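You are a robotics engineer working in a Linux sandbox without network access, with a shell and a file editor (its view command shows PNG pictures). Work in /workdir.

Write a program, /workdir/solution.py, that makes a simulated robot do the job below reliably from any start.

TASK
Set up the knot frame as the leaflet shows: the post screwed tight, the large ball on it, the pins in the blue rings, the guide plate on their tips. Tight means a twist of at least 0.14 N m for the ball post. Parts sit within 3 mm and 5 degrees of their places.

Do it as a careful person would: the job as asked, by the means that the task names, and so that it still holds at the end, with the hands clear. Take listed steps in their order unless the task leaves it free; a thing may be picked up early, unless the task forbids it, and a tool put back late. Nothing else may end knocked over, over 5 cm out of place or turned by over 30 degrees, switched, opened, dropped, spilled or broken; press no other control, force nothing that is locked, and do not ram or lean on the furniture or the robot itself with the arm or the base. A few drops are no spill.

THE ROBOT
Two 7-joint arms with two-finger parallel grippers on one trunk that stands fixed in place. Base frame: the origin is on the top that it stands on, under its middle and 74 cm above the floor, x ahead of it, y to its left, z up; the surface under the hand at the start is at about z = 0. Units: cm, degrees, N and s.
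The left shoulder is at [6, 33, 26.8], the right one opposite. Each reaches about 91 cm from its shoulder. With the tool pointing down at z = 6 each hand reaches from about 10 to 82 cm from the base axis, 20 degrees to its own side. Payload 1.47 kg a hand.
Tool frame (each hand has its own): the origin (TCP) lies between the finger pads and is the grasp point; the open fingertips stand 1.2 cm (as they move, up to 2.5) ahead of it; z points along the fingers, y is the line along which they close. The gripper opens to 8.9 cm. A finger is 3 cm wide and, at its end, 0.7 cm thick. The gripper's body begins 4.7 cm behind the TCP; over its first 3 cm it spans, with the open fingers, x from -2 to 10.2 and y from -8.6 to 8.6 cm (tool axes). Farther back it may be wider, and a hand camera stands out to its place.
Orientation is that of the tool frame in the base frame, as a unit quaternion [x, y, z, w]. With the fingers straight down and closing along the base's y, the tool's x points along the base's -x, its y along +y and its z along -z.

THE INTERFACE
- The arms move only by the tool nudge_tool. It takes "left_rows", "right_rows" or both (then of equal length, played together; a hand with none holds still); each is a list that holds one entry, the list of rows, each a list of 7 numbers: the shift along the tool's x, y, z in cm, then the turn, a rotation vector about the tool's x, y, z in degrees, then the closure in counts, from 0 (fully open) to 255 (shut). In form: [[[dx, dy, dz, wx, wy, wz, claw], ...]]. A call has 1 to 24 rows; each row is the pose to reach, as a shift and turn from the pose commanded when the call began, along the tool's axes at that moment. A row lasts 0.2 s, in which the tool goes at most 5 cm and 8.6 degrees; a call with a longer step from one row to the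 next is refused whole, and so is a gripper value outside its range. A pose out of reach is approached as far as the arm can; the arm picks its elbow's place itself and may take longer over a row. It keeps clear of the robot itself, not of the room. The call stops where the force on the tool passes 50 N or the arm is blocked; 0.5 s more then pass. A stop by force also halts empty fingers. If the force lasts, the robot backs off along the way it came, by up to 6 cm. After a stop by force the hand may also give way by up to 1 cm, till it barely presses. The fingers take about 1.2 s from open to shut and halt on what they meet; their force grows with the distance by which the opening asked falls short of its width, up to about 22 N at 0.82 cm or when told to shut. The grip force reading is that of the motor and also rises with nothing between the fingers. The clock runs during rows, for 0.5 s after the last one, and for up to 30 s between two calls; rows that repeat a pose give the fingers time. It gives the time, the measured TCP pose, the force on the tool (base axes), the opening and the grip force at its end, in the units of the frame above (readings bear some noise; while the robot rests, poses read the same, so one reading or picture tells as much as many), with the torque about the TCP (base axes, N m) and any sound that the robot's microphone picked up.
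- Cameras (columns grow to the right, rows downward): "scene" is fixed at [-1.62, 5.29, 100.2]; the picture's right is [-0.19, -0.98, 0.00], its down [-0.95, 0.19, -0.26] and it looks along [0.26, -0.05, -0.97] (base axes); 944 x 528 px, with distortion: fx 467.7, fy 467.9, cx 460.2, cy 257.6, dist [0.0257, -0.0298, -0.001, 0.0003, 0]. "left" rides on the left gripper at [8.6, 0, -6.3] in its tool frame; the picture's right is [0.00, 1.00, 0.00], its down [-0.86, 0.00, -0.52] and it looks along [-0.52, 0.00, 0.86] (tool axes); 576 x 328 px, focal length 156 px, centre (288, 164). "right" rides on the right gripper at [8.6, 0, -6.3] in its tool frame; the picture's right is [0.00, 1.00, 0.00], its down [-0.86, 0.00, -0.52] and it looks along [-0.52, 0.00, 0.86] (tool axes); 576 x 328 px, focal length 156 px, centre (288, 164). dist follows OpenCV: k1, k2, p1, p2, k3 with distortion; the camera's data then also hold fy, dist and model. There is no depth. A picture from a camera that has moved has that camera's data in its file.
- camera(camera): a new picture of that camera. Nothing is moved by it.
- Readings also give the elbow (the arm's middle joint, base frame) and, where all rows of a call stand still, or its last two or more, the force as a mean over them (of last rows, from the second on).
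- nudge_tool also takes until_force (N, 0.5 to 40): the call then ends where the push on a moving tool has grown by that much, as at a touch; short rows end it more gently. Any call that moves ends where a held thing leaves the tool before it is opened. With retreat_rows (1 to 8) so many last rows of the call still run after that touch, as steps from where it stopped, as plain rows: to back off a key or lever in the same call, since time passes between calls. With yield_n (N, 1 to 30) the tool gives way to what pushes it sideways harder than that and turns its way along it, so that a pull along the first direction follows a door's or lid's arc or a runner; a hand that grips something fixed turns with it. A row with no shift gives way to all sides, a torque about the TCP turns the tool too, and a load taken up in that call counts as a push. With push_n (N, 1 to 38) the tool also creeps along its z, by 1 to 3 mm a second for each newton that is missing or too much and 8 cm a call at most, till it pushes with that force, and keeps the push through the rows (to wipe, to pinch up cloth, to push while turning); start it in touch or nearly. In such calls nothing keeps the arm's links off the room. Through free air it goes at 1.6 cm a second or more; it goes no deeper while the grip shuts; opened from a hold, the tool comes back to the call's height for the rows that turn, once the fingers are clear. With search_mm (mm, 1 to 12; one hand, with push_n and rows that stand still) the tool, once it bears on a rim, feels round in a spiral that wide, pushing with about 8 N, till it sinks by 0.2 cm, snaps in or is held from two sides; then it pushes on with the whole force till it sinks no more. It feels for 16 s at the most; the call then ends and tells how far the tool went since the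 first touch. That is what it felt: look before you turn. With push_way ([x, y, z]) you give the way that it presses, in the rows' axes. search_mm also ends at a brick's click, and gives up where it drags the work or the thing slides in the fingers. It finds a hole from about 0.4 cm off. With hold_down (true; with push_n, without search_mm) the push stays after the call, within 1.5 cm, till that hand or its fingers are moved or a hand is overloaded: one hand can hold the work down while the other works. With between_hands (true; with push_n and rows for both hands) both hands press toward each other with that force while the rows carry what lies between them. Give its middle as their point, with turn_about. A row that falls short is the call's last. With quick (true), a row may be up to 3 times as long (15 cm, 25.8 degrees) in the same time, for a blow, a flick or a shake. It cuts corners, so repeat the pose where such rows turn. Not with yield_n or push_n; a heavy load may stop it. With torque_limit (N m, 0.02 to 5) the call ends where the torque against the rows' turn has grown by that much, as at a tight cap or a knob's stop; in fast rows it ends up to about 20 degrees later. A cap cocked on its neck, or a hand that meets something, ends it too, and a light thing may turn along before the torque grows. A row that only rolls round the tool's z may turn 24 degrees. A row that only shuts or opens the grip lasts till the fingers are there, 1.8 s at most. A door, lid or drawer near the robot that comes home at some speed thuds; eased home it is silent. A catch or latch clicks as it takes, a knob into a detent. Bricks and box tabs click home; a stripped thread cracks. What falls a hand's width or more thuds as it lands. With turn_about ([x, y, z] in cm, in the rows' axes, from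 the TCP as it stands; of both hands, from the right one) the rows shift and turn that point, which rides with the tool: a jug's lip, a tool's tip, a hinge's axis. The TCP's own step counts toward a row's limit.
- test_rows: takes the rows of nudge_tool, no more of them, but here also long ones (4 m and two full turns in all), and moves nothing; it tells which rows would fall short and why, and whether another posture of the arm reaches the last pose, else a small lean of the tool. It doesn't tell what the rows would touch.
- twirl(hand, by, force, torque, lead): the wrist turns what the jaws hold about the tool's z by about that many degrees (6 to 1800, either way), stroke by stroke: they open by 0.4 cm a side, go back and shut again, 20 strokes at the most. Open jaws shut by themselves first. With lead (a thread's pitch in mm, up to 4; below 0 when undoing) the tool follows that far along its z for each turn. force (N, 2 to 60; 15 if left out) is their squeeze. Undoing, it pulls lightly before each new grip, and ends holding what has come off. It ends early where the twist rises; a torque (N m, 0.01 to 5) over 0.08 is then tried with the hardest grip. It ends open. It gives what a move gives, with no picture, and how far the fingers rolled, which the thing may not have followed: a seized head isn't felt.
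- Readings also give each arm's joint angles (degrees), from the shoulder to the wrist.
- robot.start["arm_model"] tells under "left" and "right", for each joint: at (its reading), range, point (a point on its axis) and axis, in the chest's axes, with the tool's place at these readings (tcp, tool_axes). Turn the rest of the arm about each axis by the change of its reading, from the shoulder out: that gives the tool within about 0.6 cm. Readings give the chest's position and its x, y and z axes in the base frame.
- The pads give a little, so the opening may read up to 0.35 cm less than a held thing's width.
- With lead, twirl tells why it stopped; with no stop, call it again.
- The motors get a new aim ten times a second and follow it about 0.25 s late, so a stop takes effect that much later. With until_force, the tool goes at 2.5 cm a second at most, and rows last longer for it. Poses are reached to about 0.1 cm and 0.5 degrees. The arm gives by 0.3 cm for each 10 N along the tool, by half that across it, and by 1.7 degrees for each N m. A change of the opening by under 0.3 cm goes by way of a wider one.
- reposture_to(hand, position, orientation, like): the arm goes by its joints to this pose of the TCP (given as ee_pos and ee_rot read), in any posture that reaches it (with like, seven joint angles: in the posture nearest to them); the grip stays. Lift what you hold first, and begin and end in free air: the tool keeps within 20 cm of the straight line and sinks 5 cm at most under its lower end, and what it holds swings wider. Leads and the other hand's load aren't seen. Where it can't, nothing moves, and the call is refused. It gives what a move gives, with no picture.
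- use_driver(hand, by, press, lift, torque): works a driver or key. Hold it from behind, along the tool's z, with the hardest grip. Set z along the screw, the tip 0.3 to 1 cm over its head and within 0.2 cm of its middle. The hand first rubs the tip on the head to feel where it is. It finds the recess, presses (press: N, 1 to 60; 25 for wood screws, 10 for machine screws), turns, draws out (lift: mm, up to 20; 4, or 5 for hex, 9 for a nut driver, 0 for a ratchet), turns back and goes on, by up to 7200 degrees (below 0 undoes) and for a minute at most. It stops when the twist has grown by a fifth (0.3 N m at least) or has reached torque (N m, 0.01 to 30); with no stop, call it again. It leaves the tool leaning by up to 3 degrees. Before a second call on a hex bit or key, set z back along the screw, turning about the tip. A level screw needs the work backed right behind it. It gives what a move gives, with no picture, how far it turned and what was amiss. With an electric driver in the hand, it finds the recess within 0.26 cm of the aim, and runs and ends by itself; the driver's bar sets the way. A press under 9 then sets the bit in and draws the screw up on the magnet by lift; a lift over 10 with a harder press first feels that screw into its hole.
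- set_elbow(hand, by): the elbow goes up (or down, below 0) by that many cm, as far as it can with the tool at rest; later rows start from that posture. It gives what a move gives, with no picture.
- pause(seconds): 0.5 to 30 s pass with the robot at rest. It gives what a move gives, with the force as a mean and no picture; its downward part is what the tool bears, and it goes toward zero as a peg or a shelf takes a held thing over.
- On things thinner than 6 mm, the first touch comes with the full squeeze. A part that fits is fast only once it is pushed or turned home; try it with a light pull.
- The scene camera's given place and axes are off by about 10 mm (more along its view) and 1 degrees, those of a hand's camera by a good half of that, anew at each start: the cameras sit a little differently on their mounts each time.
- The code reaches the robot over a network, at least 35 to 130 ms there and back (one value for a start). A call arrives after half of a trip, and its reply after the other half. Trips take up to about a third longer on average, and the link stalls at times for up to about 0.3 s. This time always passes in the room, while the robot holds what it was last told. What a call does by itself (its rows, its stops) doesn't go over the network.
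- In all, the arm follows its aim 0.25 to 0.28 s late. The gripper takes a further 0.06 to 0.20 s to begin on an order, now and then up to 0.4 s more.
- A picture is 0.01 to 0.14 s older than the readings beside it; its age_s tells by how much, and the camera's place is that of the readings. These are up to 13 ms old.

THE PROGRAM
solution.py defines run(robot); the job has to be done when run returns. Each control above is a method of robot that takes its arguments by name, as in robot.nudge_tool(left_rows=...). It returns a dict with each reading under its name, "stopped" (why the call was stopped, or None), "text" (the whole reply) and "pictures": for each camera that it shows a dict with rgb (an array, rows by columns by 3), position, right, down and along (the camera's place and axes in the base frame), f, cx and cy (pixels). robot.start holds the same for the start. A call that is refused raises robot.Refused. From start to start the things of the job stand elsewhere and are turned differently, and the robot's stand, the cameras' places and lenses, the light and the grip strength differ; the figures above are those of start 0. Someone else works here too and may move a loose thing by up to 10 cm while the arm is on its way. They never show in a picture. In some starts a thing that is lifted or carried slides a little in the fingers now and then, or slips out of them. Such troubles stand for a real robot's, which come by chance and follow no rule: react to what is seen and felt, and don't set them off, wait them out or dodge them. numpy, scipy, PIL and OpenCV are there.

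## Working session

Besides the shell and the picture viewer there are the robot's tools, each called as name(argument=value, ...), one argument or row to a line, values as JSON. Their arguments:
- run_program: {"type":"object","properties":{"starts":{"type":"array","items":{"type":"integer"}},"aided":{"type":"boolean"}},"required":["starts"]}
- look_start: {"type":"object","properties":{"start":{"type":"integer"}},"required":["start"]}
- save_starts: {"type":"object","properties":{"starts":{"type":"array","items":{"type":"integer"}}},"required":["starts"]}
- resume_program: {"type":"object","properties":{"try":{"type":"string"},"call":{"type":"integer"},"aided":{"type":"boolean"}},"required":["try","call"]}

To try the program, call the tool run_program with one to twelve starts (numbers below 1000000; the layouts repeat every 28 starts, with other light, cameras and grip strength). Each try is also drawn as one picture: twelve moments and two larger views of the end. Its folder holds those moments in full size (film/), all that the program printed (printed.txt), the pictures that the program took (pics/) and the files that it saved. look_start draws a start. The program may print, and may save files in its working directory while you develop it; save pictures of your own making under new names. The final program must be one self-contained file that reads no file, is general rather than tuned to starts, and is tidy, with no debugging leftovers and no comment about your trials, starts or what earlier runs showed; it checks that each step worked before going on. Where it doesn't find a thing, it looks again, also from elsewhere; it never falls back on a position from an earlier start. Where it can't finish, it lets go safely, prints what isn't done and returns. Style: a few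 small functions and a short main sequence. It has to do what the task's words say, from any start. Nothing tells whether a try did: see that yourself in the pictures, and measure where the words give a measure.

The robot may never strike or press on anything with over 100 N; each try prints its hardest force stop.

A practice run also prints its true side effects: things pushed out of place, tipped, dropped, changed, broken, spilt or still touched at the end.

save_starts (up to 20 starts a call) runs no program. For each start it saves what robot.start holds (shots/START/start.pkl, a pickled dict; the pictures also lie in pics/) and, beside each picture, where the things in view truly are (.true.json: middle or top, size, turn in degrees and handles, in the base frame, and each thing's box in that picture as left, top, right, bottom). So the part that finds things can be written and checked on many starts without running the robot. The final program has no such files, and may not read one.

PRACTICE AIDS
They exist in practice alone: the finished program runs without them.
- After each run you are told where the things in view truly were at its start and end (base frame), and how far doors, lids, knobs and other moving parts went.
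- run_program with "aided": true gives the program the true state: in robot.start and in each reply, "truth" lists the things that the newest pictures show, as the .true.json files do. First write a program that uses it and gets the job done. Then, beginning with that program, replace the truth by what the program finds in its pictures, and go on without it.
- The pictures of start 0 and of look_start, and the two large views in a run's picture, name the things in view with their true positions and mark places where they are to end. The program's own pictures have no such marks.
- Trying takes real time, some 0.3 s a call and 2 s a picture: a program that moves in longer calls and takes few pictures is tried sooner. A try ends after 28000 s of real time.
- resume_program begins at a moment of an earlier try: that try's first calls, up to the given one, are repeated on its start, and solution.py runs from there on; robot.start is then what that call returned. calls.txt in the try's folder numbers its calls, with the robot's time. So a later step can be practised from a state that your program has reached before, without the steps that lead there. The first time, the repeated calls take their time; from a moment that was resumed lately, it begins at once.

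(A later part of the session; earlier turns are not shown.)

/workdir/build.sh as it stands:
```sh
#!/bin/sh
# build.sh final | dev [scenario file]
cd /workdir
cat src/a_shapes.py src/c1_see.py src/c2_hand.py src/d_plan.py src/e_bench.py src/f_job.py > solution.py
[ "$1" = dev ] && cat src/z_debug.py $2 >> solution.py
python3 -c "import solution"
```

```bash
cd /workdir; cat src/e_bench.py
```

```text
# ---------------------------------------------------------------- the bench

class Bench:
    """The hands, and what they have seen of the table."""

    def __init__(self, robot):
        self.hands = [Hand(robot, 'left'), Hand(robot, 'right')]
        self.fixtures = self.base, self.rack, self.leaflet = Thing(BASE), Thing(RACK), Thing(LEAFLET)
        self.block, self.post, self.ball, self.plate = Thing(BLOCK), Thing(POST), Thing(BALL), Thing(PLATE)
        self.pins = [Thing(PIN) for _ in SLOTS]
        self.parts = [self.block, self.post, self.ball, self.plate, *self.pins]
        self.clutter = robot_body()
        self.tried = []                 # the hands' poses in the attempts so far
        self.album = []                 # earlier views, each set with the poses that the parts had then
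        self.tight = False

    def known(self, *without):
        return [thing for thing in (*self.fixtures, *self.parts) if not thing.lost and thing not in without]

    def obstacles(self, *without):
        return np.vstack([self.clutter, *(thing.skin for thing in self.known(*without))])

    def keep(self, views):
        self.album = [*self.album[:2], (views, {part: part.at for part in self.parts})]

    def seats(self, kind):
        """Where the leaflet shows parts of this kind."""
        if kind is PIN:
            return self.holes()[:4]
        on = self.block if kind is PLATE and not self.block.lost else self.base
        return [standing(kind, on.at, z={BLOCK: BASE_TOP, POST: BLOCK_TOP, BALL: 6.7, PLATE: 11.2}[kind])]

    def holes(self):
        return [standing(PIN, self.block.at, *ring, BASE_TOP) for ring in RINGS]

    def slots(self):
        return [standing(PIN, self.rack.at, x, 0, PIN_FLOOR) for x in SLOTS]

    def vacant(self, places):
        return [at for at in places if all(pin.lost or apart(pin.at, at) > 1 for pin in self.pins)]

    def seated(self, part):
        if part.lost or (part is not self.block and not self.seated(self.block)):
            return False
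        return (part is self.ball or tilt(part.at[:3, 2]) < 5) and any(apart(part.at, at) < 0.3 for at in self.seats(part.kind))


READY, DOORWAY, REST = (30, 22, 34, 150), (40, 38, 35, 170), (27, 69, 35, 200)     # the left hand's way aside: place and yaw


def stand_by(bench, hand):
    """Brings the hand high over the table, and its arm back into the plain posture, which leaning moves wind up."""
    with suppress(Trouble):
        travel(bench, hand, hand.mirrored(*READY))
    if hand.tool[2, 3] < 28:
        raise Trouble(f'the {hand.name} hand does not get clear')
    hand.unwind(hand.mirrored(*READY))


def park(bench, hand):
    if not hand.parked:
        stand_by(bench, hand)
        hand.move(hand.mirrored(*DOORWAY), hand.mirrored(*REST))
        hand.parked = True


def take_turn(bench, hand):
    """Makes this hand the one that works; the other waits far to its side."""
    park(bench, bench.hands[hand is bench.hands[0]])
    if hand.parked:
        hand.move(hand.mirrored(*DOORWAY), hand.mirrored(*READY))
    elif not hand.held and (abs(hand.joints[2]) > 60 or abs(hand.joints[4]) > 30 or hand.joints[5] < 25):
        stand_by(bench, hand)


def hand_for(bench, place):
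    """Brings in the hand that works best at this place."""
    hand = min(bench.hands, key=lambda h: awkwardness(h, tool_at(place, heading(h.shoulder - place))) + h.parked)
    take_turn(bench, hand)
    return hand


def travel(bench, hand, goal):
    """Takes the lowest free way that the arm can follow; failing that, the lowest as far as it gets."""
    task = hand, hand.tool, goal, bench.obstacles(hand.held), hand.held
    way = next(filter(hand.reaches, islice(routes(*task), 8)), None) or route(*task)
    if not way:
        raise Trouble('there is no free way for the hand')
    hand.move(*way)


# ---------------------------------------------------------------- looking

SEEN, FOUND = 0.2, 0.5                  # the match that confirms a thing's place, and the match that finds it
OVERVIEW = [(34, 20, 32, 20), (26, 26, 32, 160), (20, 9, 30, 215)]
LEANS = {BALL: (0,), POST: (0, 45, 90), BLOCK: (0, 30, 60, 90), PLATE: (0, 25, 50, 75)}


def orbit(bench, hand, place):
    """Views from three sides, with the tool at this place or as near to it as there is room."""
    views, obstacles = [], bench.obstacles()
    inward = unit((26, 0, 0) - place * (1, 1, 0))
    for roll in sorted((70, 180, 290), reverse=bool(hand.roll(hand.tool) > 180)):
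        for shift, rise in ((0, 0), (0, 4), (4, 4), (8, 8), (14, 12)):
            spot = place + shift * inward + rise * Z
            goal = tool_at(spot, heading(spot - hand.shoulder) + roll) @ pose((2, 0, 0))
            free = awkwardness(hand, goal) < 5 and clearance(goal, OPEN, obstacles) > 1.8
            if free and hand.reaches(way := route(hand, hand.tool, goal, obstacles)):
                hand.move(*way)
                hand.open_to(OPEN)
                views.append(hand.look())
                break
    if not views:
        raise Trouble('there is no room to look')
    return views


def retake(bench, thing, earlier, then):
    """Takes earlier views again, and marks in them what has changed and where the thing was."""
    hand, views = earlier[0].hand, []
    take_turn(bench, hand)
    for old in earlier:
        travel(bench, hand, old.tool)
        hand.open_to(OPEN)
        views.append(hand.look())
        views[-1].compare(old, [Thing(thing.kind, then[thing])])
    return views


def plausible(skin, taken):
    """Whether a part there would be borne by something, without being one of the other things."""
    distances = taken.query(skin)[0]
    return min(distances.min(), skin[:, 2].min()) < 1.5 and np.median(distances) > 0.3


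def locate(bench, thing, views, leans=None):
    """Takes the best fit in these views as the thing's pose, if it is good enough."""
    kind, known, taken = thing.kind, bench.known(thing), cKDTree(bench.obstacles(thing))
    if kind is PIN:
        starts = pin_guesses(views, known) if 'change' in views[0].tones else []
    else:
        starts = guesses(kind, leans or LEANS[kind], views, 14, bench.known(thing, bench.base, bench.block)) + bench.seats(kind)
    fits = [resting(kind, at, views, known) for at in starts + [thing.at] * (thing.at is not None)]
    fits = [(score, at) for score, at in fits if plausible(apply(at, kind.skin[::3]), taken)]
    if kind is PIN:
        fits += [(match(PIN, at, views, known) + 0.03, at) for at in bench.vacant(bench.slots() + bench.holes())]
        fits += [(match(PIN, at, views, known), at) for slot in bench.vacant(bench.slots()) for at in wobbles(slot)]
        fits = [(score, at) for score, at in fits if shows_pin(at, views, known)]
    score, at = max(fits, key=lambda fit: fit[0], default=(0, None))
    if score > FOUND:
        thing.at, thing.lost = right_way_up(kind, at, views, known, 0), False
    return score > FOUND


def confirm(bench, thing, views, slack=FLAT):
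    """Trims the thing's pose or marks it as lost, unless it is hidden; tells whether it lies about as was thought."""
    thought, others = thing.at, bench.known(thing)
    if len(evidence(thing.kind, thought, views, others)) < 4:
        return True
    if thing.kind is PIN and stands(thing):
        thing.lost = not shows_pin(thought, views, others) if len(views) > 1 else match(PIN, thought, views, others) < SEEN
        return not thing.lost
    score, at = fitted(thing.kind, thought, slack, views, others)
    thing.lost = score < SEEN or apart(at, thought) > 1.6
    if not thing.lost:
        thing.at = at if thing.kind is PIN else right_way_up(thing.kind, at, views, others, 0.1)
    return not thing.lost and thing.at[:3, 2] @ thought[:3, 2] > 0


def lookouts(bench, thing):
    """Sets of views in which to seek a thing: round where it was last, then over the whole table."""
    places = [at[:3, 3] * (1, 1, 0) for at in [thing.at] if at is not None]
    if thing.kind is PIN:
        yield from (retake(bench, thing, *earlier) for earlier in bench.album[::-1])
    for place in places + list(grid((25, 12, 38), (0, 22, -22), [0])):
        yield orbit(bench, hand_for(bench, place), place + 22 * Z)


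def search(bench, thing):
    """Finds a lost thing, and then looks at it from near by."""
    for views in lookouts(bench, thing):
        if locate(bench, thing, views):
            place = np.r_[thing.at[:2, 3], thing.skin[:, 2].max() + 6]
            views, thing.lost = orbit(bench, hand_for(bench, place), place), True
            if locate(bench, thing, views):
                return
    raise Trouble(f'the {thing.kind.name} is nowhere to be seen')


def find_fixtures(bench, views):
    for fixture in bench.base, bench.rack:
        fits = [fitted(fixture.kind, on_table(fixture.kind, at), FLAT, views) for at in guesses(fixture.kind, (0,), views, 4)]
        fixture.at, fixture.lost = max(fits, key=lambda fit: fit[0])[1], False
    bench.leaflet.at, bench.leaflet.lost = find_leaflet(views)[1], False
    for pin, slot in zip(bench.pins, bench.slots()):
        pin.at, pin.lost = slot, False


def survey(bench):
    """Finds everything on the table, and how each camera sits on its hand."""
    for hand in sorted(bench.hands, key=lambda h: h.side * h.tool[1, 3]):
        if not hand.parked:
            hand.move(raised(hand.tool, max(0, 33 - hand.tool[2, 3])), hand.mirrored(40, 36, 35, 40))
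    views = []
    for hand in bench.hands:
        take_turn(bench, hand)
        hand.mount = np.zeros(6)
        for stop in OVERVIEW:
            hand.move(hand.mirrored(*stop))
            views.append(hand.look())
        if hand is bench.hands[0]:
            find_fixtures(bench, views)
        views += orbit(bench, hand, raised(bench.base.at, 11)[:3, 3])
        adjust({bench.base: FLAT}, views, bench.known(), [(8, False), (6, False)] + COARSE, {view.hand for view in views})
    find_fixtures(bench, views)
    loose = [part for part in bench.parts[:4] if locate(bench, part, views, leans=(0,))]
    adjust({thing: FLAT for thing in (bench.base, bench.rack, *loose)}, views, bench.known(), COARSE + FINE + FINE, bench.hands)
    for fixture in bench.base, bench.rack:
        if match(fixture.kind, fixture.at, views, bench.known(fixture)) < 2 * SEEN:
            bench.hands.reverse()
            raise Trouble(f'the {fixture.kind.name} is nowhere to be seen')
    for pin, slot in zip(bench.pins, bench.slots()):
        pin.at = slot
    for part in bench.parts:
        if part.lost:
            search(bench, part)
    bench.clutter = np.vstack([robot_body(), find_clutter(views, bench.known())])
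    for hand in bench.hands:
        bench.keep([view for view in views if view.hand is hand][:len(OVERVIEW)])


def take_stock(bench):
    """Looks at what is built so far, and for whatever has gone astray."""
    if not bench.album:
        return survey(bench)
    built = [part for part in bench.known(*bench.fixtures) if length((part.at - bench.base.at)[:2, 3]) < 3.5]
    if built:
        place = np.r_[bench.base.at[:2, 3], max(part.skin[:, 2].max() for part in built) + 5]
        views = orbit(bench, hand_for(bench, place), place)
        fast = [bench.block] * (len(built) > 1) + [bench.post] * bench.tight
        fast += [bench.ball, *bench.pins] * (bench.plate in built)
        for part in built:
            if not (part in fast and bench.seated(part)):
                confirm(bench, part, views, FREE / 3)
        if all(not pin.lost and stands(pin) for pin in bench.pins):
            bench.keep(views)
    for part in bench.parts:
        if part.lost:
            search(bench, part)
```

```bash
cd /workdir; cat src/f_job.py
```

```text
# ---------------------------------------------------------------- handling

def approach(bench, hand, thing, grasp, gap):
    """Comes down in stages and looks at each, since the thing may have been moved meanwhile."""
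    relative = inverse(thing.at) @ grasp
    travel(bench, hand, backed(grasp, 10))
    hand.open_to(gap)
    for distance in (10, 4.5, 0):
        goal = backed(thing.at @ relative, distance)
        hand.feel(goal)
        if apart(hand.tool, goal) > 0.4:
            thing.lost = True
            raise Trouble(f'something is in the way to the {thing.kind.name}')
        if not confirm(bench, thing, [hand.look()]):
            raise Trouble(f'the {thing.kind.name} does not lie as it did')
    if apart(hand.tool, thing.at @ relative) > 0.12:
        hand.feel(thing.at @ relative)


def pick(bench, thing, goals):
    """Takes the thing with a grip that suits one of the goals; gives the hand and that goal, if there is such a grip."""
    others = bench.obstacles(thing)
    ways, refused = transfers(bench.hands, thing, goals, others, bench.tried), []
    for hand, grasp, gap, goal in sorted(ways, key=lambda way: way[0] is not ways[0][0]):
        if any(hand is other and grasp is at for other, at in refused):
            continue
        take_turn(bench, hand)
        way, end = route(hand, hand.tool, backed(grasp, 10), bench.obstacles()), goal @ inverse(thing.at) @ grasp
        carry = way and route(hand, grasp, raised(end, 4), others, thing)
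        if not (way and hand.reaches([*way, grasp])):
            refused.append((hand, grasp))
        elif carry and hand.reaches([*way, grasp, *carry, end, backed(end, 10)]):
            bench.tried.append((hand, grasp))
            approach(bench, hand, thing, grasp, gap)
            hand.grasp(thing)
            if hand.feel(raised(hand.aim, 2), force=10):
                raise Trouble(f'the {thing.kind.name} is caught')
            return hand, goal


def look_at_grip(bench, hand):
    """Sees how far the held part has slid or swung in the fingers, unless it is seen from right above."""
    thing, views, others = hand.held, [hand.look()], bench.known(hand.held)
    if tilt(unit(views[0].eye - thing.at[:3, 3])) < 25:
        return
    at = slid(thing.kind, thing.at, np.outer(span(0, 2, 0.2), -Z), views, others)
    slack = np.diag([0.04, 0.04, 0.4, 0, 0, 0])
    slack[3:, 3] = 1.5 * hand.tool[:3, 1]
    score, at = fitted(thing.kind, at, slack, views, others)
    if score > SEEN:
        thing.at, hand.grip = at, inverse(hand.tool) @ at


def ease_in(hand, goal, depth):
    """Feels the held part down to the goal; tells whether it went in. Off a rim, it tries the likeliest other spot."""
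    target, slender = goal @ inverse(hand.grip), hand.held.kind is PIN
    offsets = grid(span(-0.5, 0.5, 0.04), span(-0.5, 0.5, 0.04), [0])
    odds, held_in = 1 / (0.012 + length(offsets) ** 2) ** 2, False
    for _ in range(5 if slender else 25):
        down = raised(hand.aim, (target - hand.aim)[2, 3] - 0.15)
        touched, miss = hand.feel(down, force=4 if slender else 6, step=0.15), (hand.held.at - goal)[:3, 3]
        if not touched or held_in or depth <= 0 or miss[2] < max(depth - 0.8, 0.45):
            return True
        odds *= 1 - 0.85 * np.exp(-(length((offsets - miss)[:, :2]) / 0.1) ** 2)
        over = raised(hand.aim, 0.5)
        held_in = hand.feel(over, over @ pose(0.6 * Y), force=5, step=0.2)
        hand.feel(over if held_in else raised(pose(offsets[odds.argmax()]) @ target, miss[2] + 0.5))
    return False


def deliver(bench, hand, goal, depth):
    """Carries the held part to the goal and lets it go there, if it goes in."""
    thing = hand.held
    for _ in range(2):
        if thing.kind is not PIN:
            look_at_grip(bench, hand)
        travel(bench, hand, raised(goal, depth + 2.5) @ inverse(hand.grip))
    if ease_in(hand, goal, depth):
        let_go(hand)
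        thing.at = goal
    return not hand.held


def let_go(hand, distance=5):
    hand.open_to(min(OPEN, hand.gap + 1.1))
    hand.play(hand.path([backed(hand.aim, distance)]))


def put(bench, thing, places, rim=0.0, early=0.0):
    """Moves a part to one of these places, unless no grip allows it.

    The part can catch as high as rim over its place, and is let go as high as early over it.
    """
    way = places and pick(bench, thing, [goal for at in places for goal in spun(thing.kind, raised(at, early))])
    if way and not deliver(bench, *way, rim - early):
        raise Trouble(f'the {thing.kind.name} does not go in')
    return bool(way)


def clearings(bench, thing, lean):
    """Poses for a part, at this lean, where the table has the most room; turned another way each time."""
    kind, taken = thing.kind, cKDTree(bench.obstacles(thing)[:, :2])
    spots = grid(span(16, 36, 1), span(-22, 22, 1), [0])
    spots = spots[length(abs(spots) - (6, 33, 0)) > 25]
    spot = spots[np.argmax(taken.query(spots[:, :2])[0] - 0.15 * length(spots - bench.base.at[:3, 3]))]
    yaws = 70 * len(bench.tried) + np.array([0, 20, 40, 180, 200, 220])
    poses = (on_table(kind, upright(spot, yaw) @ lean) for yaw in yaws)
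    return [at for at in poses if taken.query(apply(at, kind.skin[::3])[:, :2])[0].min() > 1]


def shove(bench, thing):
    """Slides a part out of a spot where the fingers cannot get round it, if there is a way to."""
    obstacles, thing.lost = bench.obstacles(), True
    for hand, start, end in shoves(bench.hands, thing, bench.obstacles(thing), bench.tried)[:40]:
        take_turn(bench, hand)
        hand.open_to(0)
        way = route(hand, hand.tool, backed(start, 4), obstacles)
        if way and hand.reaches([*way, start, end]):
            bench.tried.append((hand, start))
            hand.move(*way)
            if not hand.feel(start):
                hand.feel(end, force=6)
            elif apart(hand.tool, start) < 0.6:
                hand.play(hand.path([raised(end, (hand.aim - start)[2, 3])], step=0.4), push_n=4)
            let_go(hand)
            return True
    return False


def clear_away(bench, thing):
    """Moves a part to where it is easier to take: stood up if it can be, else laid down, else as it is."""
    for lean, early in product((pose(), pose(turn=(0, 90, 0)), pose(turn=turn_of(thing.at))), (0.3, 1.5)):
        if put(bench, thing, clearings(bench, thing, lean), early=early):
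            thing.lost = True
            return True
    return shove(bench, thing)


def bring(bench, thing, places, rim=0.0, early=0.0):
    return put(bench, thing, places, rim, early) or clear_away(bench, thing)


def set_down(bench):
    """Takes what a hand still holds to a clear place."""
    for hand in bench.hands:
        thing = hand.held
        if thing:
            take_turn(bench, hand)
            places = clearings(bench, thing, pose(turn=turn_of(thing.at)))
            for _, goal in endings(hand, thing.kind, hand.grip, places, bench.obstacles(thing))[:1]:
                deliver(bench, hand, goal, 0)
            thing.lost = True


def free_hands(bench):
    """Takes the fingers away; what they hold even now is first lowered till it rests."""
    for hand in bench.hands:
        if hand.held:
            hand.held.lost = True
            hand.feel(raised(hand.aim, -hand.held.skin[:, 2].min()))
        if not hand.parked:
            let_go(hand)


# ---------------------------------------------------------------- from hand to hand

MEETING = (34, 0, 21)
BY_THE_END = [frame(side * X, -Z, 4.95 * Z) for side in (1, -1)]            # a pin's poses in the frame of the hand
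BY_THE_MIDDLE = [frame(a * Z, b * X, 1.3 * Z) for a, b in product((1, -1), repeat=2)]


def hold_out(bench, giver, taker, grips):
    """Brings both hands to the meeting place; gives the pose at which the taker has the pin by one of these grips.

    The two pairs of pads close at right angles, so between them they leave no doubt about where the pin is.
    """
    giver.grip = frame(Y, giver.grip[:3, 2], giver.grip[:3, 3])
    places = spun(PIN, pose(MEETING, (-45 * (taker if grips is BY_THE_END else giver).side, 0, 0)))
    at, grip = min(product(places, grips), key=lambda way: sum(
        awkwardness(hand, way[0] @ inverse(grip)) for hand, grip in ((giver, giver.grip), (taker, way[1]))))
    travel(bench, giver, at @ inverse(giver.grip))
    goal = giver.held.at @ inverse(grip)
    taker.move(*[taker.mirrored(*DOORWAY)] * taker.parked, backed(goal, 10))
    taker.open_to(2.6)
    return goal


def take_over(giver, taker, goal):
    taker.feel(goal)
    taker.grasp(giver.held)
    let_go(giver, 10)


def take_by_the_end(bench, giver, taker):
    """Pinches ever nearer till the pin's end is felt, and takes it over; tells whether that end is the thin tip."""
    goal, widths = hold_out(bench, giver, taker, BY_THE_END), [0]
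    for beyond in span(-1.4, 2.2, 0.4)[::-1]:
        taker.feel(backed(goal, beyond + 2.3))
        taker.open_to(0)
        widths.append(taker.gap)
        taker.open_to(2.6)
        if min(widths[-2:]) > 0.15:
            giver.held.at = giver.held.at @ pose(beyond * Z)
            take_over(giver, taker, backed(goal, beyond))
            return widths[-1] < 0.7
    raise Trouble('the end of the pin is not to be felt')


def regrip(bench, hand):
    """Passes a pin between the hands till one has it straight by its tip; gives that hand."""
    by_middle, by_end = sorted(bench.hands, key=lambda h: (h is hand) == (abs(hand.grip[2, 2]) > 0.7))
    over = hand is by_middle and hand.grip[:3, 3] @ hand.grip[:3, 2] < 0
    for _ in range(2):
        if by_end.held:
            take_over(by_end, by_middle, hold_out(bench, by_end, by_middle, BY_THE_MIDDLE))
        by_middle.grip = by_middle.grip @ pose(turn=(0, 180 * over, 0))
        over = not take_by_the_end(bench, by_middle, by_end)
        if not over:
            take_turn(bench, by_end)
            return by_end
    raise Trouble('the tip of the pin is not to be felt')


# ---------------------------------------------------------------- the steps

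def seat_block(bench):
    for part in bench.known(*bench.fixtures, bench.block):
        if (abs(apply(inverse(bench.base.at), part.skin)[:, :2]) < 4.5).all(1).any():
            return clear_away(bench, part)
    return bring(bench, bench.block, bench.seats(BLOCK), STUD_TOP - BASE_TOP)


def screw_post(bench):
    seat = bench.seats(POST)[0]
    if apart(bench.post.at, seat) > 0.9 or tilt(bench.post.at[:3, 2]) > 20:
        return bring(bench, bench.post, [seat], STUD_TOP - BLOCK_TOP, 0.5)
    place = raised(seat, 2.4)[:3, 3]
    hand = hand_for(bench, place)
    approach(bench, hand, bench.post, tool_at(place, heading(hand.shoulder - place)), 3.6)
    bench.tight = any(hand.twirl() for _ in range(3))
    let_go(hand)
    return bench.tight


def seat_ball(bench):
    return bring(bench, bench.ball, bench.seats(BALL))


def insert(bench, pin, corner):
    """Takes a pin to a corner of the block, unless no grip allows it. A pin that sits askew in the fingers is gripped anew."""
    goals, depth = spun(PIN, raised(corner, 1.2)), BLOCK_TOP - BASE_TOP - 1.2
    way = stands(pin) and pick(bench, pin, goals)
    if not (way and deliver(bench, *way, depth)):
        way = way or pick(bench, pin, [raised(pin.at, 10)])
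        if not way:
            return False
        hand = regrip(bench, way[0])
        ends = endings(hand, PIN, hand.grip, goals, bench.obstacles(pin))
        if not (ends and deliver(bench, hand, ends[0][1], depth)):
            raise Trouble('the pin does not go in')
    pin.at = corner
    return True


def seat_pin(bench):
    pins = sorted((pin for pin in bench.pins if not bench.seated(pin)), key=lambda pin: (stands(pin), apart(pin.at, bench.base.at)))
    corner = min(bench.vacant(bench.seats(PIN)), key=lambda at: at[0, 3])
    return any(insert(bench, pin, corner) or shove(bench, pin) for pin in pins)


def seat_plate(bench):
    return bring(bench, bench.plate, bench.seats(PLATE), 1.5)


def open_steps(bench):
    """The leaflet's steps that are not done yet, in its order."""
    steps = [('the pin block in its nest', seat_block, bench.seated(bench.block)),
             ('the post screwed tight', screw_post, bench.seated(bench.post) and bench.tight),
             ('the large ball on the post', seat_ball, bench.seated(bench.ball)),
             ('the pins in the blue rings', seat_pin, all(map(bench.seated, bench.pins))),
             ('the guide plate on their tips', seat_plate, bench.seated(bench.plate))]
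    return {name: step for name, step, done in steps if not done}


def next_step(bench):
    """Looks at the work and does the first step that is open; tells whether there was one."""
    take_stock(bench)
    for name, step in open_steps(bench).items():
        if not step(bench):
            raise Trouble(f'there is no way to get {name}')
        return True
    return False


def run(robot):
    bench, troubles = Bench(robot), []

    def attempt(action, *args):
        try:
            return action(bench, *args)
        except (Trouble, robot.Refused) as trouble:
            print('Trouble:', trouble)
            troubles.append(str(trouble))

    for _ in range(50):
        more = attempt(next_step)
        if more is None:
            attempt(set_down)
            attempt(free_hands)
        if more is False or max(map(troubles.count, troubles), default=0) > 5:
            break
    for hand in bench.hands:
        attempt(park, hand)
    for name in open_steps(bench):
        print('Not done:', name)
```

```bash
cd /workdir; ./build.sh final; wc -l solution.py; grep -n -i "truth\|open(\|pickle\|debug" solution.py; python3 -m pyflakes solution.py 2>&1 | head; cp solution.py old/final_a.py
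```

```text
1551 solution.py
python3.13: No module named pyflakes
```

run_program(
  starts=[200,201,202,203,204,205,206,207,208,209,210,211],
)

```text
start 200: the program ran to its end; ended at 787 s after 393 calls; force stops 0; side effects: none; picture: runs/035_start200/film.png
truly, at the start (base frame, cm): pin block middle [34.1, 15.9, 1.3], turned 123.0 degrees; large core ball middle [37.5, -13.7, 1.9], turned 95.0 degrees; frame pin middle [21.5, -14.2, 6.2], turned 90.0 degrees; frame pin middle [25.0, -16.1, 6.2], turned 90.0 degrees; frame pin middle [28.6, -17.9, 6.2], turned 90.0 degrees; frame pin middle [32.1, -19.8, 6.2], turned 90.0 degrees; guide plate middle [11.0, -10.8, 0.5], turned -39.0 degrees; ball post middle [24.7, 16.2, 1.6], turned 42.0 degrees; knot frame leaflet middle [53.1, -8.7, 13.3], turned -93.0 degrees; small core ball middle [35.3, -7.9, 2.1], turned 90.0 degrees; spindle cap middle [38.8, 29.0, 0.9], turned -90.0 degrees; thumb nut middle [32.8, 30.0, 0.8], turned -90.0 degrees; red buckle tongue middle [22.9, 27.2, 0.7], turned -10.0 degrees; short post middle [32.1, 38.7, 3.1], turned 96.0 degrees
truly, at the end (base frame, cm): pin block middle [23.3, -1.0, 2.5], turned 90.0 degrees; large core ball middle [23.3, -1.0, 8.6], turned 99.0 degrees; frame pin middle [21.3, -3.0, 7.0], turned 169.0 degrees; frame pin middle [21.3, 1.0, 7.0], turned -147.0 degrees; frame pin middle [25.3, -3.0, 7.0], turned 123.0 degrees; frame pin middle [25.3, 1.0, 7.0], turned 123.0 degrees; guide plate middle [23.3, -1.1, 11.7], turned 0.0 degrees; ball post middle [23.3, -1.0, 5.3], turned 2.0 degrees; long post middle [32.0, 73.5, 3.1], turned -95.0 degrees; orange bobbin middle [40.3, 66.5, 2.2], turned 90.0 degrees;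 bobbin spindle middle [39.8, 57.6, 4.2], turned 90.0 degrees; cuff loom bed middle [25.4, 55.0, 2.1], turned -90.0 degrees; bobbin spindle middle [39.8, 52.4, 4.2], turned 90.0 degrees; cuff loom leaflet middle [58.6, 55.0, 13.3], turned -90.0 degrees; green bobbin middle [40.3, 43.5, 2.2], turned 90.0 degrees
Trouble: the ball post does not lie as it did

start 201: the program ran to its end; ended at 772 s after 386 calls; force stops 0; side effects: none; picture: runs/035_start201/film.png
truly, at the start (base frame, cm): pin block middle [34.9, 12.3, 1.3], turned -59.0 degrees; large core ball middle [35.0, -15.5, 1.9], turned -29.0 degrees; frame pin middle [26.5, -19.2, 6.2], turned 90.0 degrees; frame pin middle [30.0, -21.0, 6.2], turned 90.0 degrees; frame pin middle [33.6, -22.9, 6.2], turned 90.0 degrees; frame pin middle [37.1, -24.8, 6.2], turned 90.0 degrees; guide plate middle [38.0, 1.8, 0.5], turned 109.0 degrees; ball post middle [45.8, -4.8, 1.6], turned 173.0 degrees; knot frame leaflet middle [60.4, -4.5, 13.3], turned -84.0 degrees; small core ball middle [40.3, -12.9, 2.1], turned 90.0 degrees; spindle cap middle [43.8, 24.0, 0.9], turned -90.0 degrees; thumb nut middle [37.8, 25.0, 0.8], turned -90.0 degrees; red buckle tongue middle [27.9, 22.2, 0.7], turned -10.0 degrees; short post middle [37.1, 33.7, 3.1], turned 96.0 degrees
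truly, at the end (base frame, cm): pin block middle [28.3, -6.0, 2.5], turned -90.0 degrees; large core ball middle [28.3, -6.0, 8.6], turned 0.0 degrees; frame pin middle [26.3, -8.0, 7.0], turned 166.0 degrees; frame pin middle [26.3, -4.0, 7.0], turned -147.0 degrees; frame pin middle [30.3, -8.0, 7.0], turned 122.0 degrees; frame pin middle [30.3, -4.0, 7.0], turned 133.0 degrees; guide plate middle [28.3, -6.0, 11.7], turned 180.0 degrees; ball post middle [28.3, -6.0, 5.3], turned 38.0 degrees; long post middle [37.0, 68.5, 3.1], turned -95.0 degrees; orange bobbin middle [45.3, 61.5, 2.2], turned 90.0 degrees; cuff loom bed middle [30.4, 50.0, 2.1], turned -90.0 degrees; bobbin spindle middle [44.8, 52.6, 4.2], turned 90.0 degrees; bobbin spindle middle [44.8, 47.4, 4.2], turned 90.0 degrees
Trouble: the guide plate does not lie as it did

start 202: the program ran to its end; ended at 715 s after 349 calls; force stops 0; side effects: none; picture: runs/035_start202/film.png
truly, at the start (base frame, cm): pin block middle [15.9, 4.9, 1.3], turned 123.0 degrees; large core ball middle [27.0, 10.8, 1.9], turned 112.0 degrees; frame pin middle [21.5, -24.2, 6.2], turned 90.0 degrees; frame pin middle [25.0, -26.1, 6.2], turned 90.0 degrees; frame pin middle [28.6, -27.9, 6.2], turned 90.0 degrees; frame pin middle [32.1, -29.8, 6.2], turned 90.0 degrees; guide plate middle [36.1, 2.3, 0.5], turned 93.0 degrees; ball post middle [12.6, -6.3, 1.6], turned 15.0 degrees; knot frame leaflet middle [53.7, -6.0, 13.3], turned -95.0 degrees; small core ball middle [35.3, -17.9, 2.1], turned 90.0 degrees; spindle cap middle [38.8, 19.0, 0.9], turned -90.0 degrees; thumb nut middle [32.8, 20.0, 0.8], turned -90.0 degrees; red buckle tongue middle [22.9, 17.2, 0.7],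 turned -10.0 degrees; short post middle [32.1, 28.7, 3.1], turned 96.0 degrees
truly, at the end (base frame, cm): pin block middle [23.3, -11.0, 2.5], turned 90.0 degrees; large core ball middle [23.3, -11.0, 8.6], turned 96.0 degrees; frame pin middle [21.3, -13.0, 7.0], turned 169.0 degrees; frame pin middle [21.3, -9.0, 7.0], turned -148.0 degrees; frame pin middle [25.3, -13.0, 7.0], turned 124.0 degrees; frame pin middle [25.3, -9.0, 7.0], turned 133.0 degrees; guide plate middle [23.3, -10.9, 11.7], turned 90.0 degrees; ball post middle [23.3, -11.0, 5.3], turned -28.0 degrees; long post middle [32.0, 63.5, 3.1], turned -95.0 degrees; orange bobbin middle [40.3, 56.5, 2.2], turned 90.0 degrees; bobbin spindle middle [39.8, 47.6, 4.2], turned 90.0 degrees; cuff loom bed middle [25.4, 45.0, 2.1], turned -90.0 degrees; bobbin spindle middle [39.8, 42.4, 4.2], turned 90.0 degrees

start 203: the program ran to its end; ended at 990 s after 511 calls; force stops 0; side effects: none; picture: runs/035_start203/film.png
truly, at the start (base frame, cm): pin block middle [28.4, 20.8, 1.3], turned -113.0 degrees; large core ball middle [33.4, -6.0, 1.9], turned -110.0 degrees; frame pin middle [26.5, -9.2, 6.2], turned 90.0 degrees; frame pin middle [30.0, -11.1, 6.2], turned 90.0 degrees; frame pin middle [33.6, -12.9, 6.2], turned 90.0 degrees; frame pin middle [37.1, -14.8, 6.2], turned 90.0 degrees; ball post middle [17.7, -9.1, 1.6], turned -14.0 degrees; knot frame leaflet middle [55.9, 2.6, 13.3], turned -96.0 degrees; small core ball middle [40.3, -2.9, 2.1], turned 90.0 degrees; thumb nut middle [37.8, 35.0, 0.8], turned -90.0 degrees; spindle cap middle [43.8, 34.0, 0.9], turned -90.0 degrees; red buckle tongue middle [27.9, 32.2, 0.7], turned -10.0 degrees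; short post middle [37.1, 43.6, 3.1], turned 96.0 degrees; green bobbin middle [45.3, 48.5, 2.2], turned 90.0 degrees; bobbin spindle middle [44.8, 57.4, 4.2], turned 90.0 degrees
truly, at the end (base frame, cm): pin block middle [28.3, 4.0, 2.5], turned -90.0 degrees; large core ball middle [28.3, 4.0, 8.6], turned -59.0 degrees; frame pin middle [26.3, 6.0, 7.0], turned 91.0 degrees; frame pin middle [26.3, 2.0, 7.0], turned 32.0 degrees; frame pin middle [30.3, 6.0, 7.0], turned 123.0 degrees; frame pin middle [30.3, 2.0, 7.0], turned 86.0 degrees; guide plate middle [28.4, 4.0, 11.7], turned -180.0 degrees; ball post middle [28.3, 4.0, 5.3], turned 2.0 degrees; cuff loom bed middle [30.4, 60.0, 2.1], turned -90.0 degrees; bobbin spindle middle [44.8, 62.6, 4.2], turned 90.0 degrees; bobbin spindle middle [44.8, 57.4, 4.2], turned 90.0 degrees; green bobbin middle [45.3, 48.5, 2.2], turned 90.0 degrees
Trouble: something is in the way to the pin block
Trouble: the pin block is not in the fingers

start 204: the program ran to its end; ended at 765 s after 365 calls; force stops 0; side effects: none; picture: runs/035_start204/film.png
truly, at the start (base frame, cm): pin block middle [17.5, 18.7, 1.3], turned -30.0 degrees; large core ball middle [15.2, 26.8, 1.9], turned -70.0 degrees; frame pin middle [21.5, -9.2, 6.2], turned 90.0 degrees; frame pin middle [25.0, -11.1, 6.2], turned 90.0 degrees; frame pin middle [28.6, -12.9, 6.2], turned 90.0 degrees; frame pin middle [32.1, -14.8, 6.2], turned 90.0 degrees; guide plate middle [34.5, 28.1, 0.5], turned -81.0 degrees; ball post middle [4.5, 8.8, 1.6], turned -152.0 degrees; knot frame leaflet middle [51.7, -4.9, 13.3], turned -101.0 degrees; small core ball middle [35.3, -2.9, 2.1], turned 90.0 degrees;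 green bobbin middle [40.3, 48.5, 2.2], turned 90.0 degrees; spindle cap middle [38.8, 34.0, 0.9], turned -90.0 degrees; cuff loom leaflet middle [58.6, 60.0, 13.3], turned -90.0 degrees; short post middle [32.1, 43.7, 3.1], turned 96.0 degrees; bobbin spindle middle [39.8, 57.4, 4.2], turned 90.0 degrees; thumb nut middle [32.8, 35.0, 0.8], turned -90.0 degrees
truly, at the end (base frame, cm): pin block middle [23.3, 4.0, 2.5], turned 0.0 degrees; large core ball middle [23.3, 4.0, 8.6], turned -72.0 degrees; frame pin middle [21.3, 6.0, 7.0], turned 77.0 degrees; frame pin middle [21.4, 2.0, 7.0], turned 32.0 degrees; frame pin middle [25.3, 6.0, 7.0], turned 122.0 degrees; frame pin middle [25.3, 2.0, 7.0], turned 88.0 degrees; guide plate middle [23.4, 3.9, 11.7], turned -90.0 degrees; ball post middle [23.3, 4.0, 5.3], turned -139.0 degrees; cuff loom bed middle [25.4, 60.0, 2.1], turned -90.0 degrees; green bobbin middle [40.3, 48.5, 2.2], turned 90.0 degrees; cuff loom leaflet middle [58.6, 60.0, 13.3], turned -90.0 degrees; short post middle [32.1, 43.7, 3.1], turned 96.0 degrees

start 205: the program ran to its end; ended at 933 s after 474 calls; force stops 0; side effects: none; picture: runs/035_start205/film.png
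truly, at the start (base frame, cm): pin block middle [17.8, -21.2, 1.3], turned -162.0 degrees; large core ball middle [26.7, -35.5, 1.9], turned 162.0 degrees; frame pin middle [26.5, -24.2, 6.2], turned 90.0 degrees; frame pin middle [30.0, -26.1, 6.2], turned 90.0 degrees; frame pin middle [33.6, -27.9, 6.2], turned 90.0 degrees; frame pin middle [37.1, -29.8, 6.2], turned 90.0 degrees; guide plate middle [42.2, 7.0, 0.5], turned 76.0 degrees; ball post middle [14.7, -6.1, 1.6], turned 88.0 degrees; small core ball middle [40.3, -17.9, 2.1], turned 90.0 degrees; knot frame leaflet middle [58.6, -1.1, 13.3], turned -89.0 degrees; red buckle tongue middle [27.9, 17.2, 0.7], turned -10.0 degrees; thumb nut middle [37.8, 20.0, 0.8], turned -90.0 degrees; spindle cap middle [43.8, 19.0, 0.9], turned -90.0 degrees
truly, at the end (base frame, cm): pin block middle [28.3, -11.0, 2.5], turned -180.0 degrees; large core ball middle [28.3, -11.0, 8.6], turned -97.0 degrees; frame pin middle [26.3, -9.0, 7.0], turned 153.0 degrees; frame pin middle [26.3, -13.0, 7.0], turned -147.0 degrees; frame pin middle [30.3, -9.0, 7.0], turned 123.0 degrees; frame pin middle [30.3, -13.0, 7.0], turned 123.0 degrees; guide plate middle [28.3, -11.0, 11.7], turned 0.0 degrees; ball post middle [28.3, -11.0, 5.3], turned 93.0 degrees; long post middle [37.0, 63.5, 3.1], turned -95.0 degrees; orange bobbin middle [45.3, 56.5, 2.2], turned 90.0 degrees; cuff loom bed middle [30.4, 45.0, 2.1], turned -90.0 degrees; bobbin spindle middle [44.8, 47.6, 4.2], turned 90.0 degrees; bobbin spindle middle [44.8, 42.4, 4.2], turned 90.0 degrees
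Trouble: the ball post does not lie as it did
Trouble: the guide plate is not in the fingers

start 206: the program ran to its end; ended at 739 s after 339 calls; force stops 0; side effects: none; picture: runs/035_start206/film.png
truly, at the start (base frame, cm): pin block middle [13.4, -2.1, 1.3], turned 46.0 degrees; large core ball middle [14.1, 9.0, 1.9], turned 12.0 degrees; frame pin middle [26.5, -9.2, 6.2], turned 90.0 degrees; frame pin middle [30.0, -11.0, 6.2], turned 90.0 degrees; frame pin middle [33.6, -12.9, 6.2], turned 90.0 degrees; frame pin middle [37.1, -14.8, 6.2], turned 90.0 degrees; guide plate middle [36.7, 16.3, 0.5], turned -162.0 degrees; ball post middle [23.7, 15.3, 1.6], turned 59.0 degrees; knot frame leaflet middle [57.1, -5.2, 13.3], turned -99.0 degrees; small core ball middle [40.3, -2.9, 2.1], turned 90.0 degrees; spindle cap middle [43.8, 34.0, 0.9], turned -90.0 degrees; thumb nut middle [37.8, 35.0, 0.8], turned -90.0 degrees; red buckle tongue middle [27.9, 32.2, 0.7], turned -10.0 degrees; short post middle [37.1, 43.7, 3.1], turned 96.0 degrees; green bobbin middle [45.3, 48.5, 2.2], turned 90.0 degrees
truly, at the end (base frame, cm): pin block middle [28.3, 4.1, 2.5], turned 0.0 degrees; large core ball middle [28.3, 4.0, 8.6], turned 36.0 degrees; frame pin middle [26.3, 2.0, 7.0], turned 77.0 degrees; frame pin middle [26.3, 6.0, 7.0], turned 34.0 degrees; frame pin middle [30.3, 2.1, 7.0], turned 122.0 degrees; frame pin middle [30.2, 6.1, 7.0], turned 98.0 degrees; guide plate middle [28.3, 4.1, 11.7], turned 180.0 degrees; ball post middle [28.3, 4.0, 5.3], turned 50.0 degrees; cuff loom bed middle [30.4, 60.0, 2.1], turned -90.0 degrees; long post middle [37.0, 78.5, 3.1], turned -95.0 degrees; bobbin spindle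 middle [44.8, 62.6, 4.2], turned 90.0 degrees; orange bobbin middle [45.3, 71.5, 2.2], turned 90.0 degrees; bobbin spindle middle [44.8, 57.4, 4.2], turned 90.0 degrees; green bobbin middle [45.3, 48.5, 2.2], turned 90.0 degrees; short post middle [37.1, 43.7, 3.1], turned 96.0 degrees

start 207: the program ran to its end; ended at 1838 s after 1055 calls; force stops 0; side effects: none; picture: runs/035_start207/film.png
truly, at the start (base frame, cm): pin block middle [15.1, 6.9, 1.3], turned 50.0 degrees; large core ball middle [41.7, -1.1, 1.9], turned 175.0 degrees; frame pin middle [26.5, -19.2, 6.2], turned 90.0 degrees; frame pin middle [30.0, -21.0, 6.2], turned 90.0 degrees; frame pin middle [33.6, -22.9, 6.2], turned 90.0 degrees; frame pin middle [37.1, -24.8, 6.2], turned 90.0 degrees; guide plate middle [34.3, 4.6, 0.5], turned 60.0 degrees; ball post middle [15.9, -2.0, 1.6], turned -140.0 degrees; knot frame leaflet middle [58.9, -4.3, 13.3], turned -80.0 degrees; spindle cap middle [43.8, 24.0, 0.9], turned -90.0 degrees; thumb nut middle [37.8, 25.0, 0.8], turned -90.0 degrees; small core ball middle [40.3, -12.9, 2.1], turned 90.0 degrees; short post middle [37.1, 33.7, 3.1], turned 96.0 degrees; red buckle tongue middle [27.9, 22.2, 0.7], turned -10.0 degrees; green bobbin middle [45.3, 38.5, 2.2], turned 90.0 degrees
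truly, at the end (base frame, cm): pin block middle [28.3, -6.0, 2.5], turned 0.0 degrees; large core ball middle [28.3, -6.0, 8.6], turned -178.0 degrees; frame pin middle [26.3, -4.0, 7.0], turned 167.0 degrees; frame pin middle [26.3, -8.0, 7.0], turned -148.0 degrees; frame pin middle [30.3, -4.0, 7.0], turned 122.0 degrees; frame pin middle [30.3, -8.0, 7.0], turned 122.0 degrees; guide plate middle [28.3, -6.0, 11.7], turned 91.0 degrees; ball post middle [28.3, -6.0, 5.3], turned -152.0 degrees; orange bobbin middle [45.3, 61.5, 2.2], turned 90.0 degrees; cuff loom bed middle [30.4, 50.0, 2.1], turned -90.0 degrees; bobbin spindle middle [44.8, 52.6, 4.2], turned 90.0 degrees; bobbin spindle middle [44.8, 47.4, 4.2], turned 90.0 degrees; white sample bracelet middle [29.3, 97.3, 0.9], turned -58.0 degrees
Trouble: the guide plate is not in the fingers
Trouble: the large ball is nowhere to be seen
Trouble: the large ball is nowhere to be seen
Trouble: the large ball is nowhere to be seen
Trouble: the large ball is nowhere to be seen
Trouble: the large ball is nowhere to be seen
Trouble: the large ball is nowhere to be seen
Not done: the large ball on the post
Not done: the pins in the blue rings
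Not done: the guide plate on their tips

start 208: the program ran to its end; ended at 1349 s after 729 calls; force stops 0; side effects: none; picture: runs/035_start208/film.png
truly, at the start (base frame, cm): pin block middle [19.2, -17.1, 1.3], turned 71.0 degrees; large core ball middle [38.1, -32.8, 1.9], turned 73.0 degrees; frame pin middle [26.5, -19.2, 6.2], turned 90.0 degrees; frame pin middle [30.0, -21.0, 6.2], turned 90.0 degrees; frame pin middle [33.6, -22.9, 6.2], turned 90.0 degrees; frame pin middle [37.1, -24.8, 6.2], turned 90.0 degrees; guide plate middle [28.8, 7.3, 0.5], turned 5.0 degrees; ball post middle [12.6, -2.6, 1.6], turned 119.0 degrees; knot frame leaflet middle [58.1, -5.0, 13.3], turned -89.0 degrees; small core ball middle [40.3, -12.9, 2.1], turned 90.0 degrees; spindle cap middle [43.8, 24.0, 0.9], turned -90.0 degrees; thumb nut middle [37.8, 25.0, 0.8], turned -90.0 degrees; short post middle [37.1, 33.7, 3.1], turned 96.0 degrees; green bobbin middle [45.3, 38.5, 2.2], turned 90.0 degrees
truly, at the end (base frame, cm): pin block middle [28.3, -6.0, 2.5], turned 0.0 degrees; large core ball middle [28.3, -6.0, 8.6], turned 68.0 degrees; frame pin middle [26.3, -8.0, 7.0], turned 167.0 degrees; frame pin middle [26.3, -4.0, 7.0], turned -148.0 degrees; frame pin middle [30.3, -8.0, 7.0], turned -34.0 degrees; frame pin middle [30.3, -4.0, 7.0], turned 144.0 degrees; guide plate middle [28.3, -6.0, 11.7], turned 0.0 degrees; ball post middle [28.3, -6.0, 5.3], turned 106.0 degrees; long post middle [37.0, 68.5, 3.1], turned -95.0 degrees; orange bobbin middle [45.3, 61.5, 2.2], turned 90.0 degrees; cuff loom bed middle [30.4, 50.0, 2.1], turned -90.0 degrees; bobbin spindle middle [44.8, 52.6, 4.2], turned 90.0 degrees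; bobbin spindle middle [44.8, 47.4, 4.2], turned 90.0 degrees
Trouble: the pin is not in the fingers
Trouble: the pin is nowhere to be seen
Trouble: the end of the pin is not to be felt

start 209: the program ran to its end; ended at 730 s after 365 calls; force stops 0; side effects: none; picture: runs/035_start209/film.png
truly, at the start (base frame, cm): pin block middle [20.5, 4.8, 1.3], turned 1.0 degrees; large core ball middle [40.1, -2.6, 1.9], turned 163.0 degrees; frame pin middle [26.5, -24.2, 6.2], turned 90.0 degrees; frame pin middle [30.0, -26.0, 6.2], turned 90.0 degrees; frame pin middle [33.6, -27.9, 6.2], turned 90.0 degrees; frame pin middle [37.1, -29.8, 6.2], turned 90.0 degrees; guide plate middle [34.9, 7.7, 0.5], turned 85.0 degrees; ball post middle [31.2, 0.1, 1.6], turned -58.0 degrees; knot frame leaflet middle [60.2, -15.8, 13.3], turned -105.0 degrees; small core ball middle [40.3, -17.9, 2.1], turned 90.0 degrees; spindle cap middle [43.8, 19.0, 0.9], turned -90.0 degrees; thumb nut middle [37.8, 20.0, 0.8], turned -90.0 degrees; short post middle [37.1, 28.7, 3.1], turned 96.0 degrees; green bobbin middle [45.3, 33.5, 2.2], turned 90.0 degrees; red buckle tongue middle [27.9, 17.2, 0.7], turned -10.0 degrees
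truly, at the end (base frame, cm): pin block middle [28.3, -11.0, 2.5], turned 0.0 degrees; large core ball middle [28.3, -11.0, 8.6], turned 166.0 degrees; frame pin middle [26.3, -9.0, 7.0], turned 153.0 degrees; frame pin middle [26.3, -13.0, 7.0], turned -147.0 degrees; frame pin middle [30.3, -9.0, 7.0], turned 122.0 degrees; frame pin middle [30.4, -12.9, 7.0], turned 122.0 degrees; guide plate middle [28.4, -10.9, 11.7], turned 90.0 degrees; ball post middle [28.3, -11.0, 5.3], turned -97.0 degrees; orange bobbin middle [45.3, 56.5, 2.2], turned 90.0 degrees; cuff loom bed middle [30.4, 45.0, 2.1], turned -90.0 degrees; bobbin spindle middle [44.8, 47.6, 4.2], turned 90.0 degrees; bobbin spindle middle [44.8, 42.4, 4.2], turned 90.0 degrees
Trouble: the pin block does not lie as it did

start 210: the program ran to its end; ended at 1115 s after 557 calls; force stops 0; side effects: none; picture: runs/035_start210/film.png
truly, at the start (base frame, cm): pin block middle [20.3, 9.4, 1.3], turned 178.0 degrees; large core ball middle [26.3, -6.7, 3.1], turned 49.0 degrees; frame pin middle [26.5, -14.2, 6.2], turned 90.0 degrees; frame pin middle [30.0, -16.0, 6.2], turned 90.0 degrees; frame pin middle [33.6, -17.9, 6.2], turned 90.0 degrees; frame pin middle [37.1, -19.8, 6.2], turned 90.0 degrees; guide plate middle [38.3, 13.2, 0.5], turned -156.0 degrees; ball post middle [41.5, 25.0, 1.6], turned 25.0 degrees; knot frame leaflet middle [58.9, 3.0, 13.3], turned -101.0 degrees; small core ball middle [40.3, -7.9, 2.1], turned 90.0 degrees; thumb nut middle [37.8, 30.0, 0.8], turned -90.0 degrees; red buckle tongue middle [27.9, 27.2, 0.7], turned -10.0 degrees; spindle cap middle [43.8, 29.0, 0.9], turned -90.0 degrees; short post middle [37.1, 38.7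, 3.1], turned 96.0 degrees; green bobbin middle [45.3, 43.5, 2.2], turned 90.0 degrees
truly, at the end (base frame, cm): pin block middle [28.3, -1.0, 2.5], turned -180.0 degrees; large core ball middle [28.3, -1.0, 8.6], turned -19.0 degrees; frame pin middle [26.3, -3.0, 7.0], turned 77.0 degrees; frame pin middle [26.3, 1.0, 7.0], turned 177.0 degrees; frame pin middle [30.3, -3.0, 7.0], turned 122.0 degrees; frame pin middle [30.3, 1.0, 7.0], turned 123.0 degrees; guide plate middle [28.2, -1.0, 11.7], turned 180.0 degrees; ball post middle [28.3, -1.0, 5.3], turned 28.0 degrees; long post middle [37.0, 73.5, 3.1], turned -95.0 degrees; cuff loom bed middle [30.4, 55.0, 2.1], turned -90.0 degrees; orange bobbin middle [45.3, 66.5, 2.2], turned 90.0 degrees; bobbin spindle middle [44.8, 57.6, 4.2], turned 90.0 degrees; bobbin spindle middle [44.8, 52.4, 4.2], turned 90.0 degrees
Trouble: the pin is not in the fingers
Trouble: the guide plate does not lie as it did

start 211: the program ran to its end; ended at 731 s after 339 calls; force stops 0; side effects: none; picture: runs/035_start211/film.png
truly, at the start (base frame, cm): pin block middle [38.6, 19.7, 1.3], turned -125.0 degrees; large core ball middle [48.5, -19.4, 1.9], turned 86.0 degrees; frame pin middle [26.5, -9.2, 6.2], turned 90.0 degrees; frame pin middle [30.0, -11.0, 6.2], turned 90.0 degrees; frame pin middle [33.6, -12.9, 6.2], turned 90.0 degrees; frame pin middle [37.1, -14.8, 6.2], turned 90.0 degrees; guide plate middle [20.3, 18.1, 0.5], turned -70.0 degrees; ball post middle [40.3, 10.9, 1.6], turned -157.0 degrees; knot frame leaflet middle [57.0, 8.2, 13.3], turned -87.0 degrees; small core ball middle [40.3, -2.9, 2.1], turned 90.0 degrees; spindle cap middle [43.8, 34.0,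 0.9], turned -90.0 degrees; thumb nut middle [37.8, 35.0, 0.8], turned -90.0 degrees; red buckle tongue middle [27.9, 32.2, 0.7], turned -10.0 degrees; short post middle [37.1, 43.7, 3.1], turned 96.0 degrees; green bobbin middle [45.3, 48.5, 2.2], turned 90.0 degrees; bobbin spindle middle [44.8, 57.4, 4.2], turned 90.0 degrees
truly, at the end (base frame, cm): pin block middle [28.3, 4.0, 2.5], turned 180.0 degrees; large core ball middle [28.3, 4.0, 8.6], turned 126.0 degrees; frame pin middle [26.3, 2.0, 7.0], turned 167.0 degrees; frame pin middle [26.3, 6.0, 7.0], turned -147.0 degrees; frame pin middle [30.3, 2.0, 7.0], turned 123.0 degrees; frame pin middle [30.3, 6.0, 7.0], turned 123.0 degrees; guide plate middle [28.3, 4.1, 11.7], turned -90.0 degrees; ball post middle [28.3, 4.0, 5.3], turned 178.0 degrees; cuff loom bed middle [30.4, 60.0, 2.1], turned -90.0 degrees; long post middle [37.0, 78.5, 3.1], turned -95.0 degrees; bobbin spindle middle [44.8, 62.6, 4.2], turned 90.0 degrees; orange bobbin middle [45.3, 71.5, 2.2], turned 90.0 degrees; bobbin spindle middle [44.8, 57.4, 4.2], turned 90.0 degrees; green bobbin middle [45.3, 48.5, 2.2], turned 90.0 degrees; short post middle [37.1, 43.7, 3.1], turned 96.0 degrees
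```

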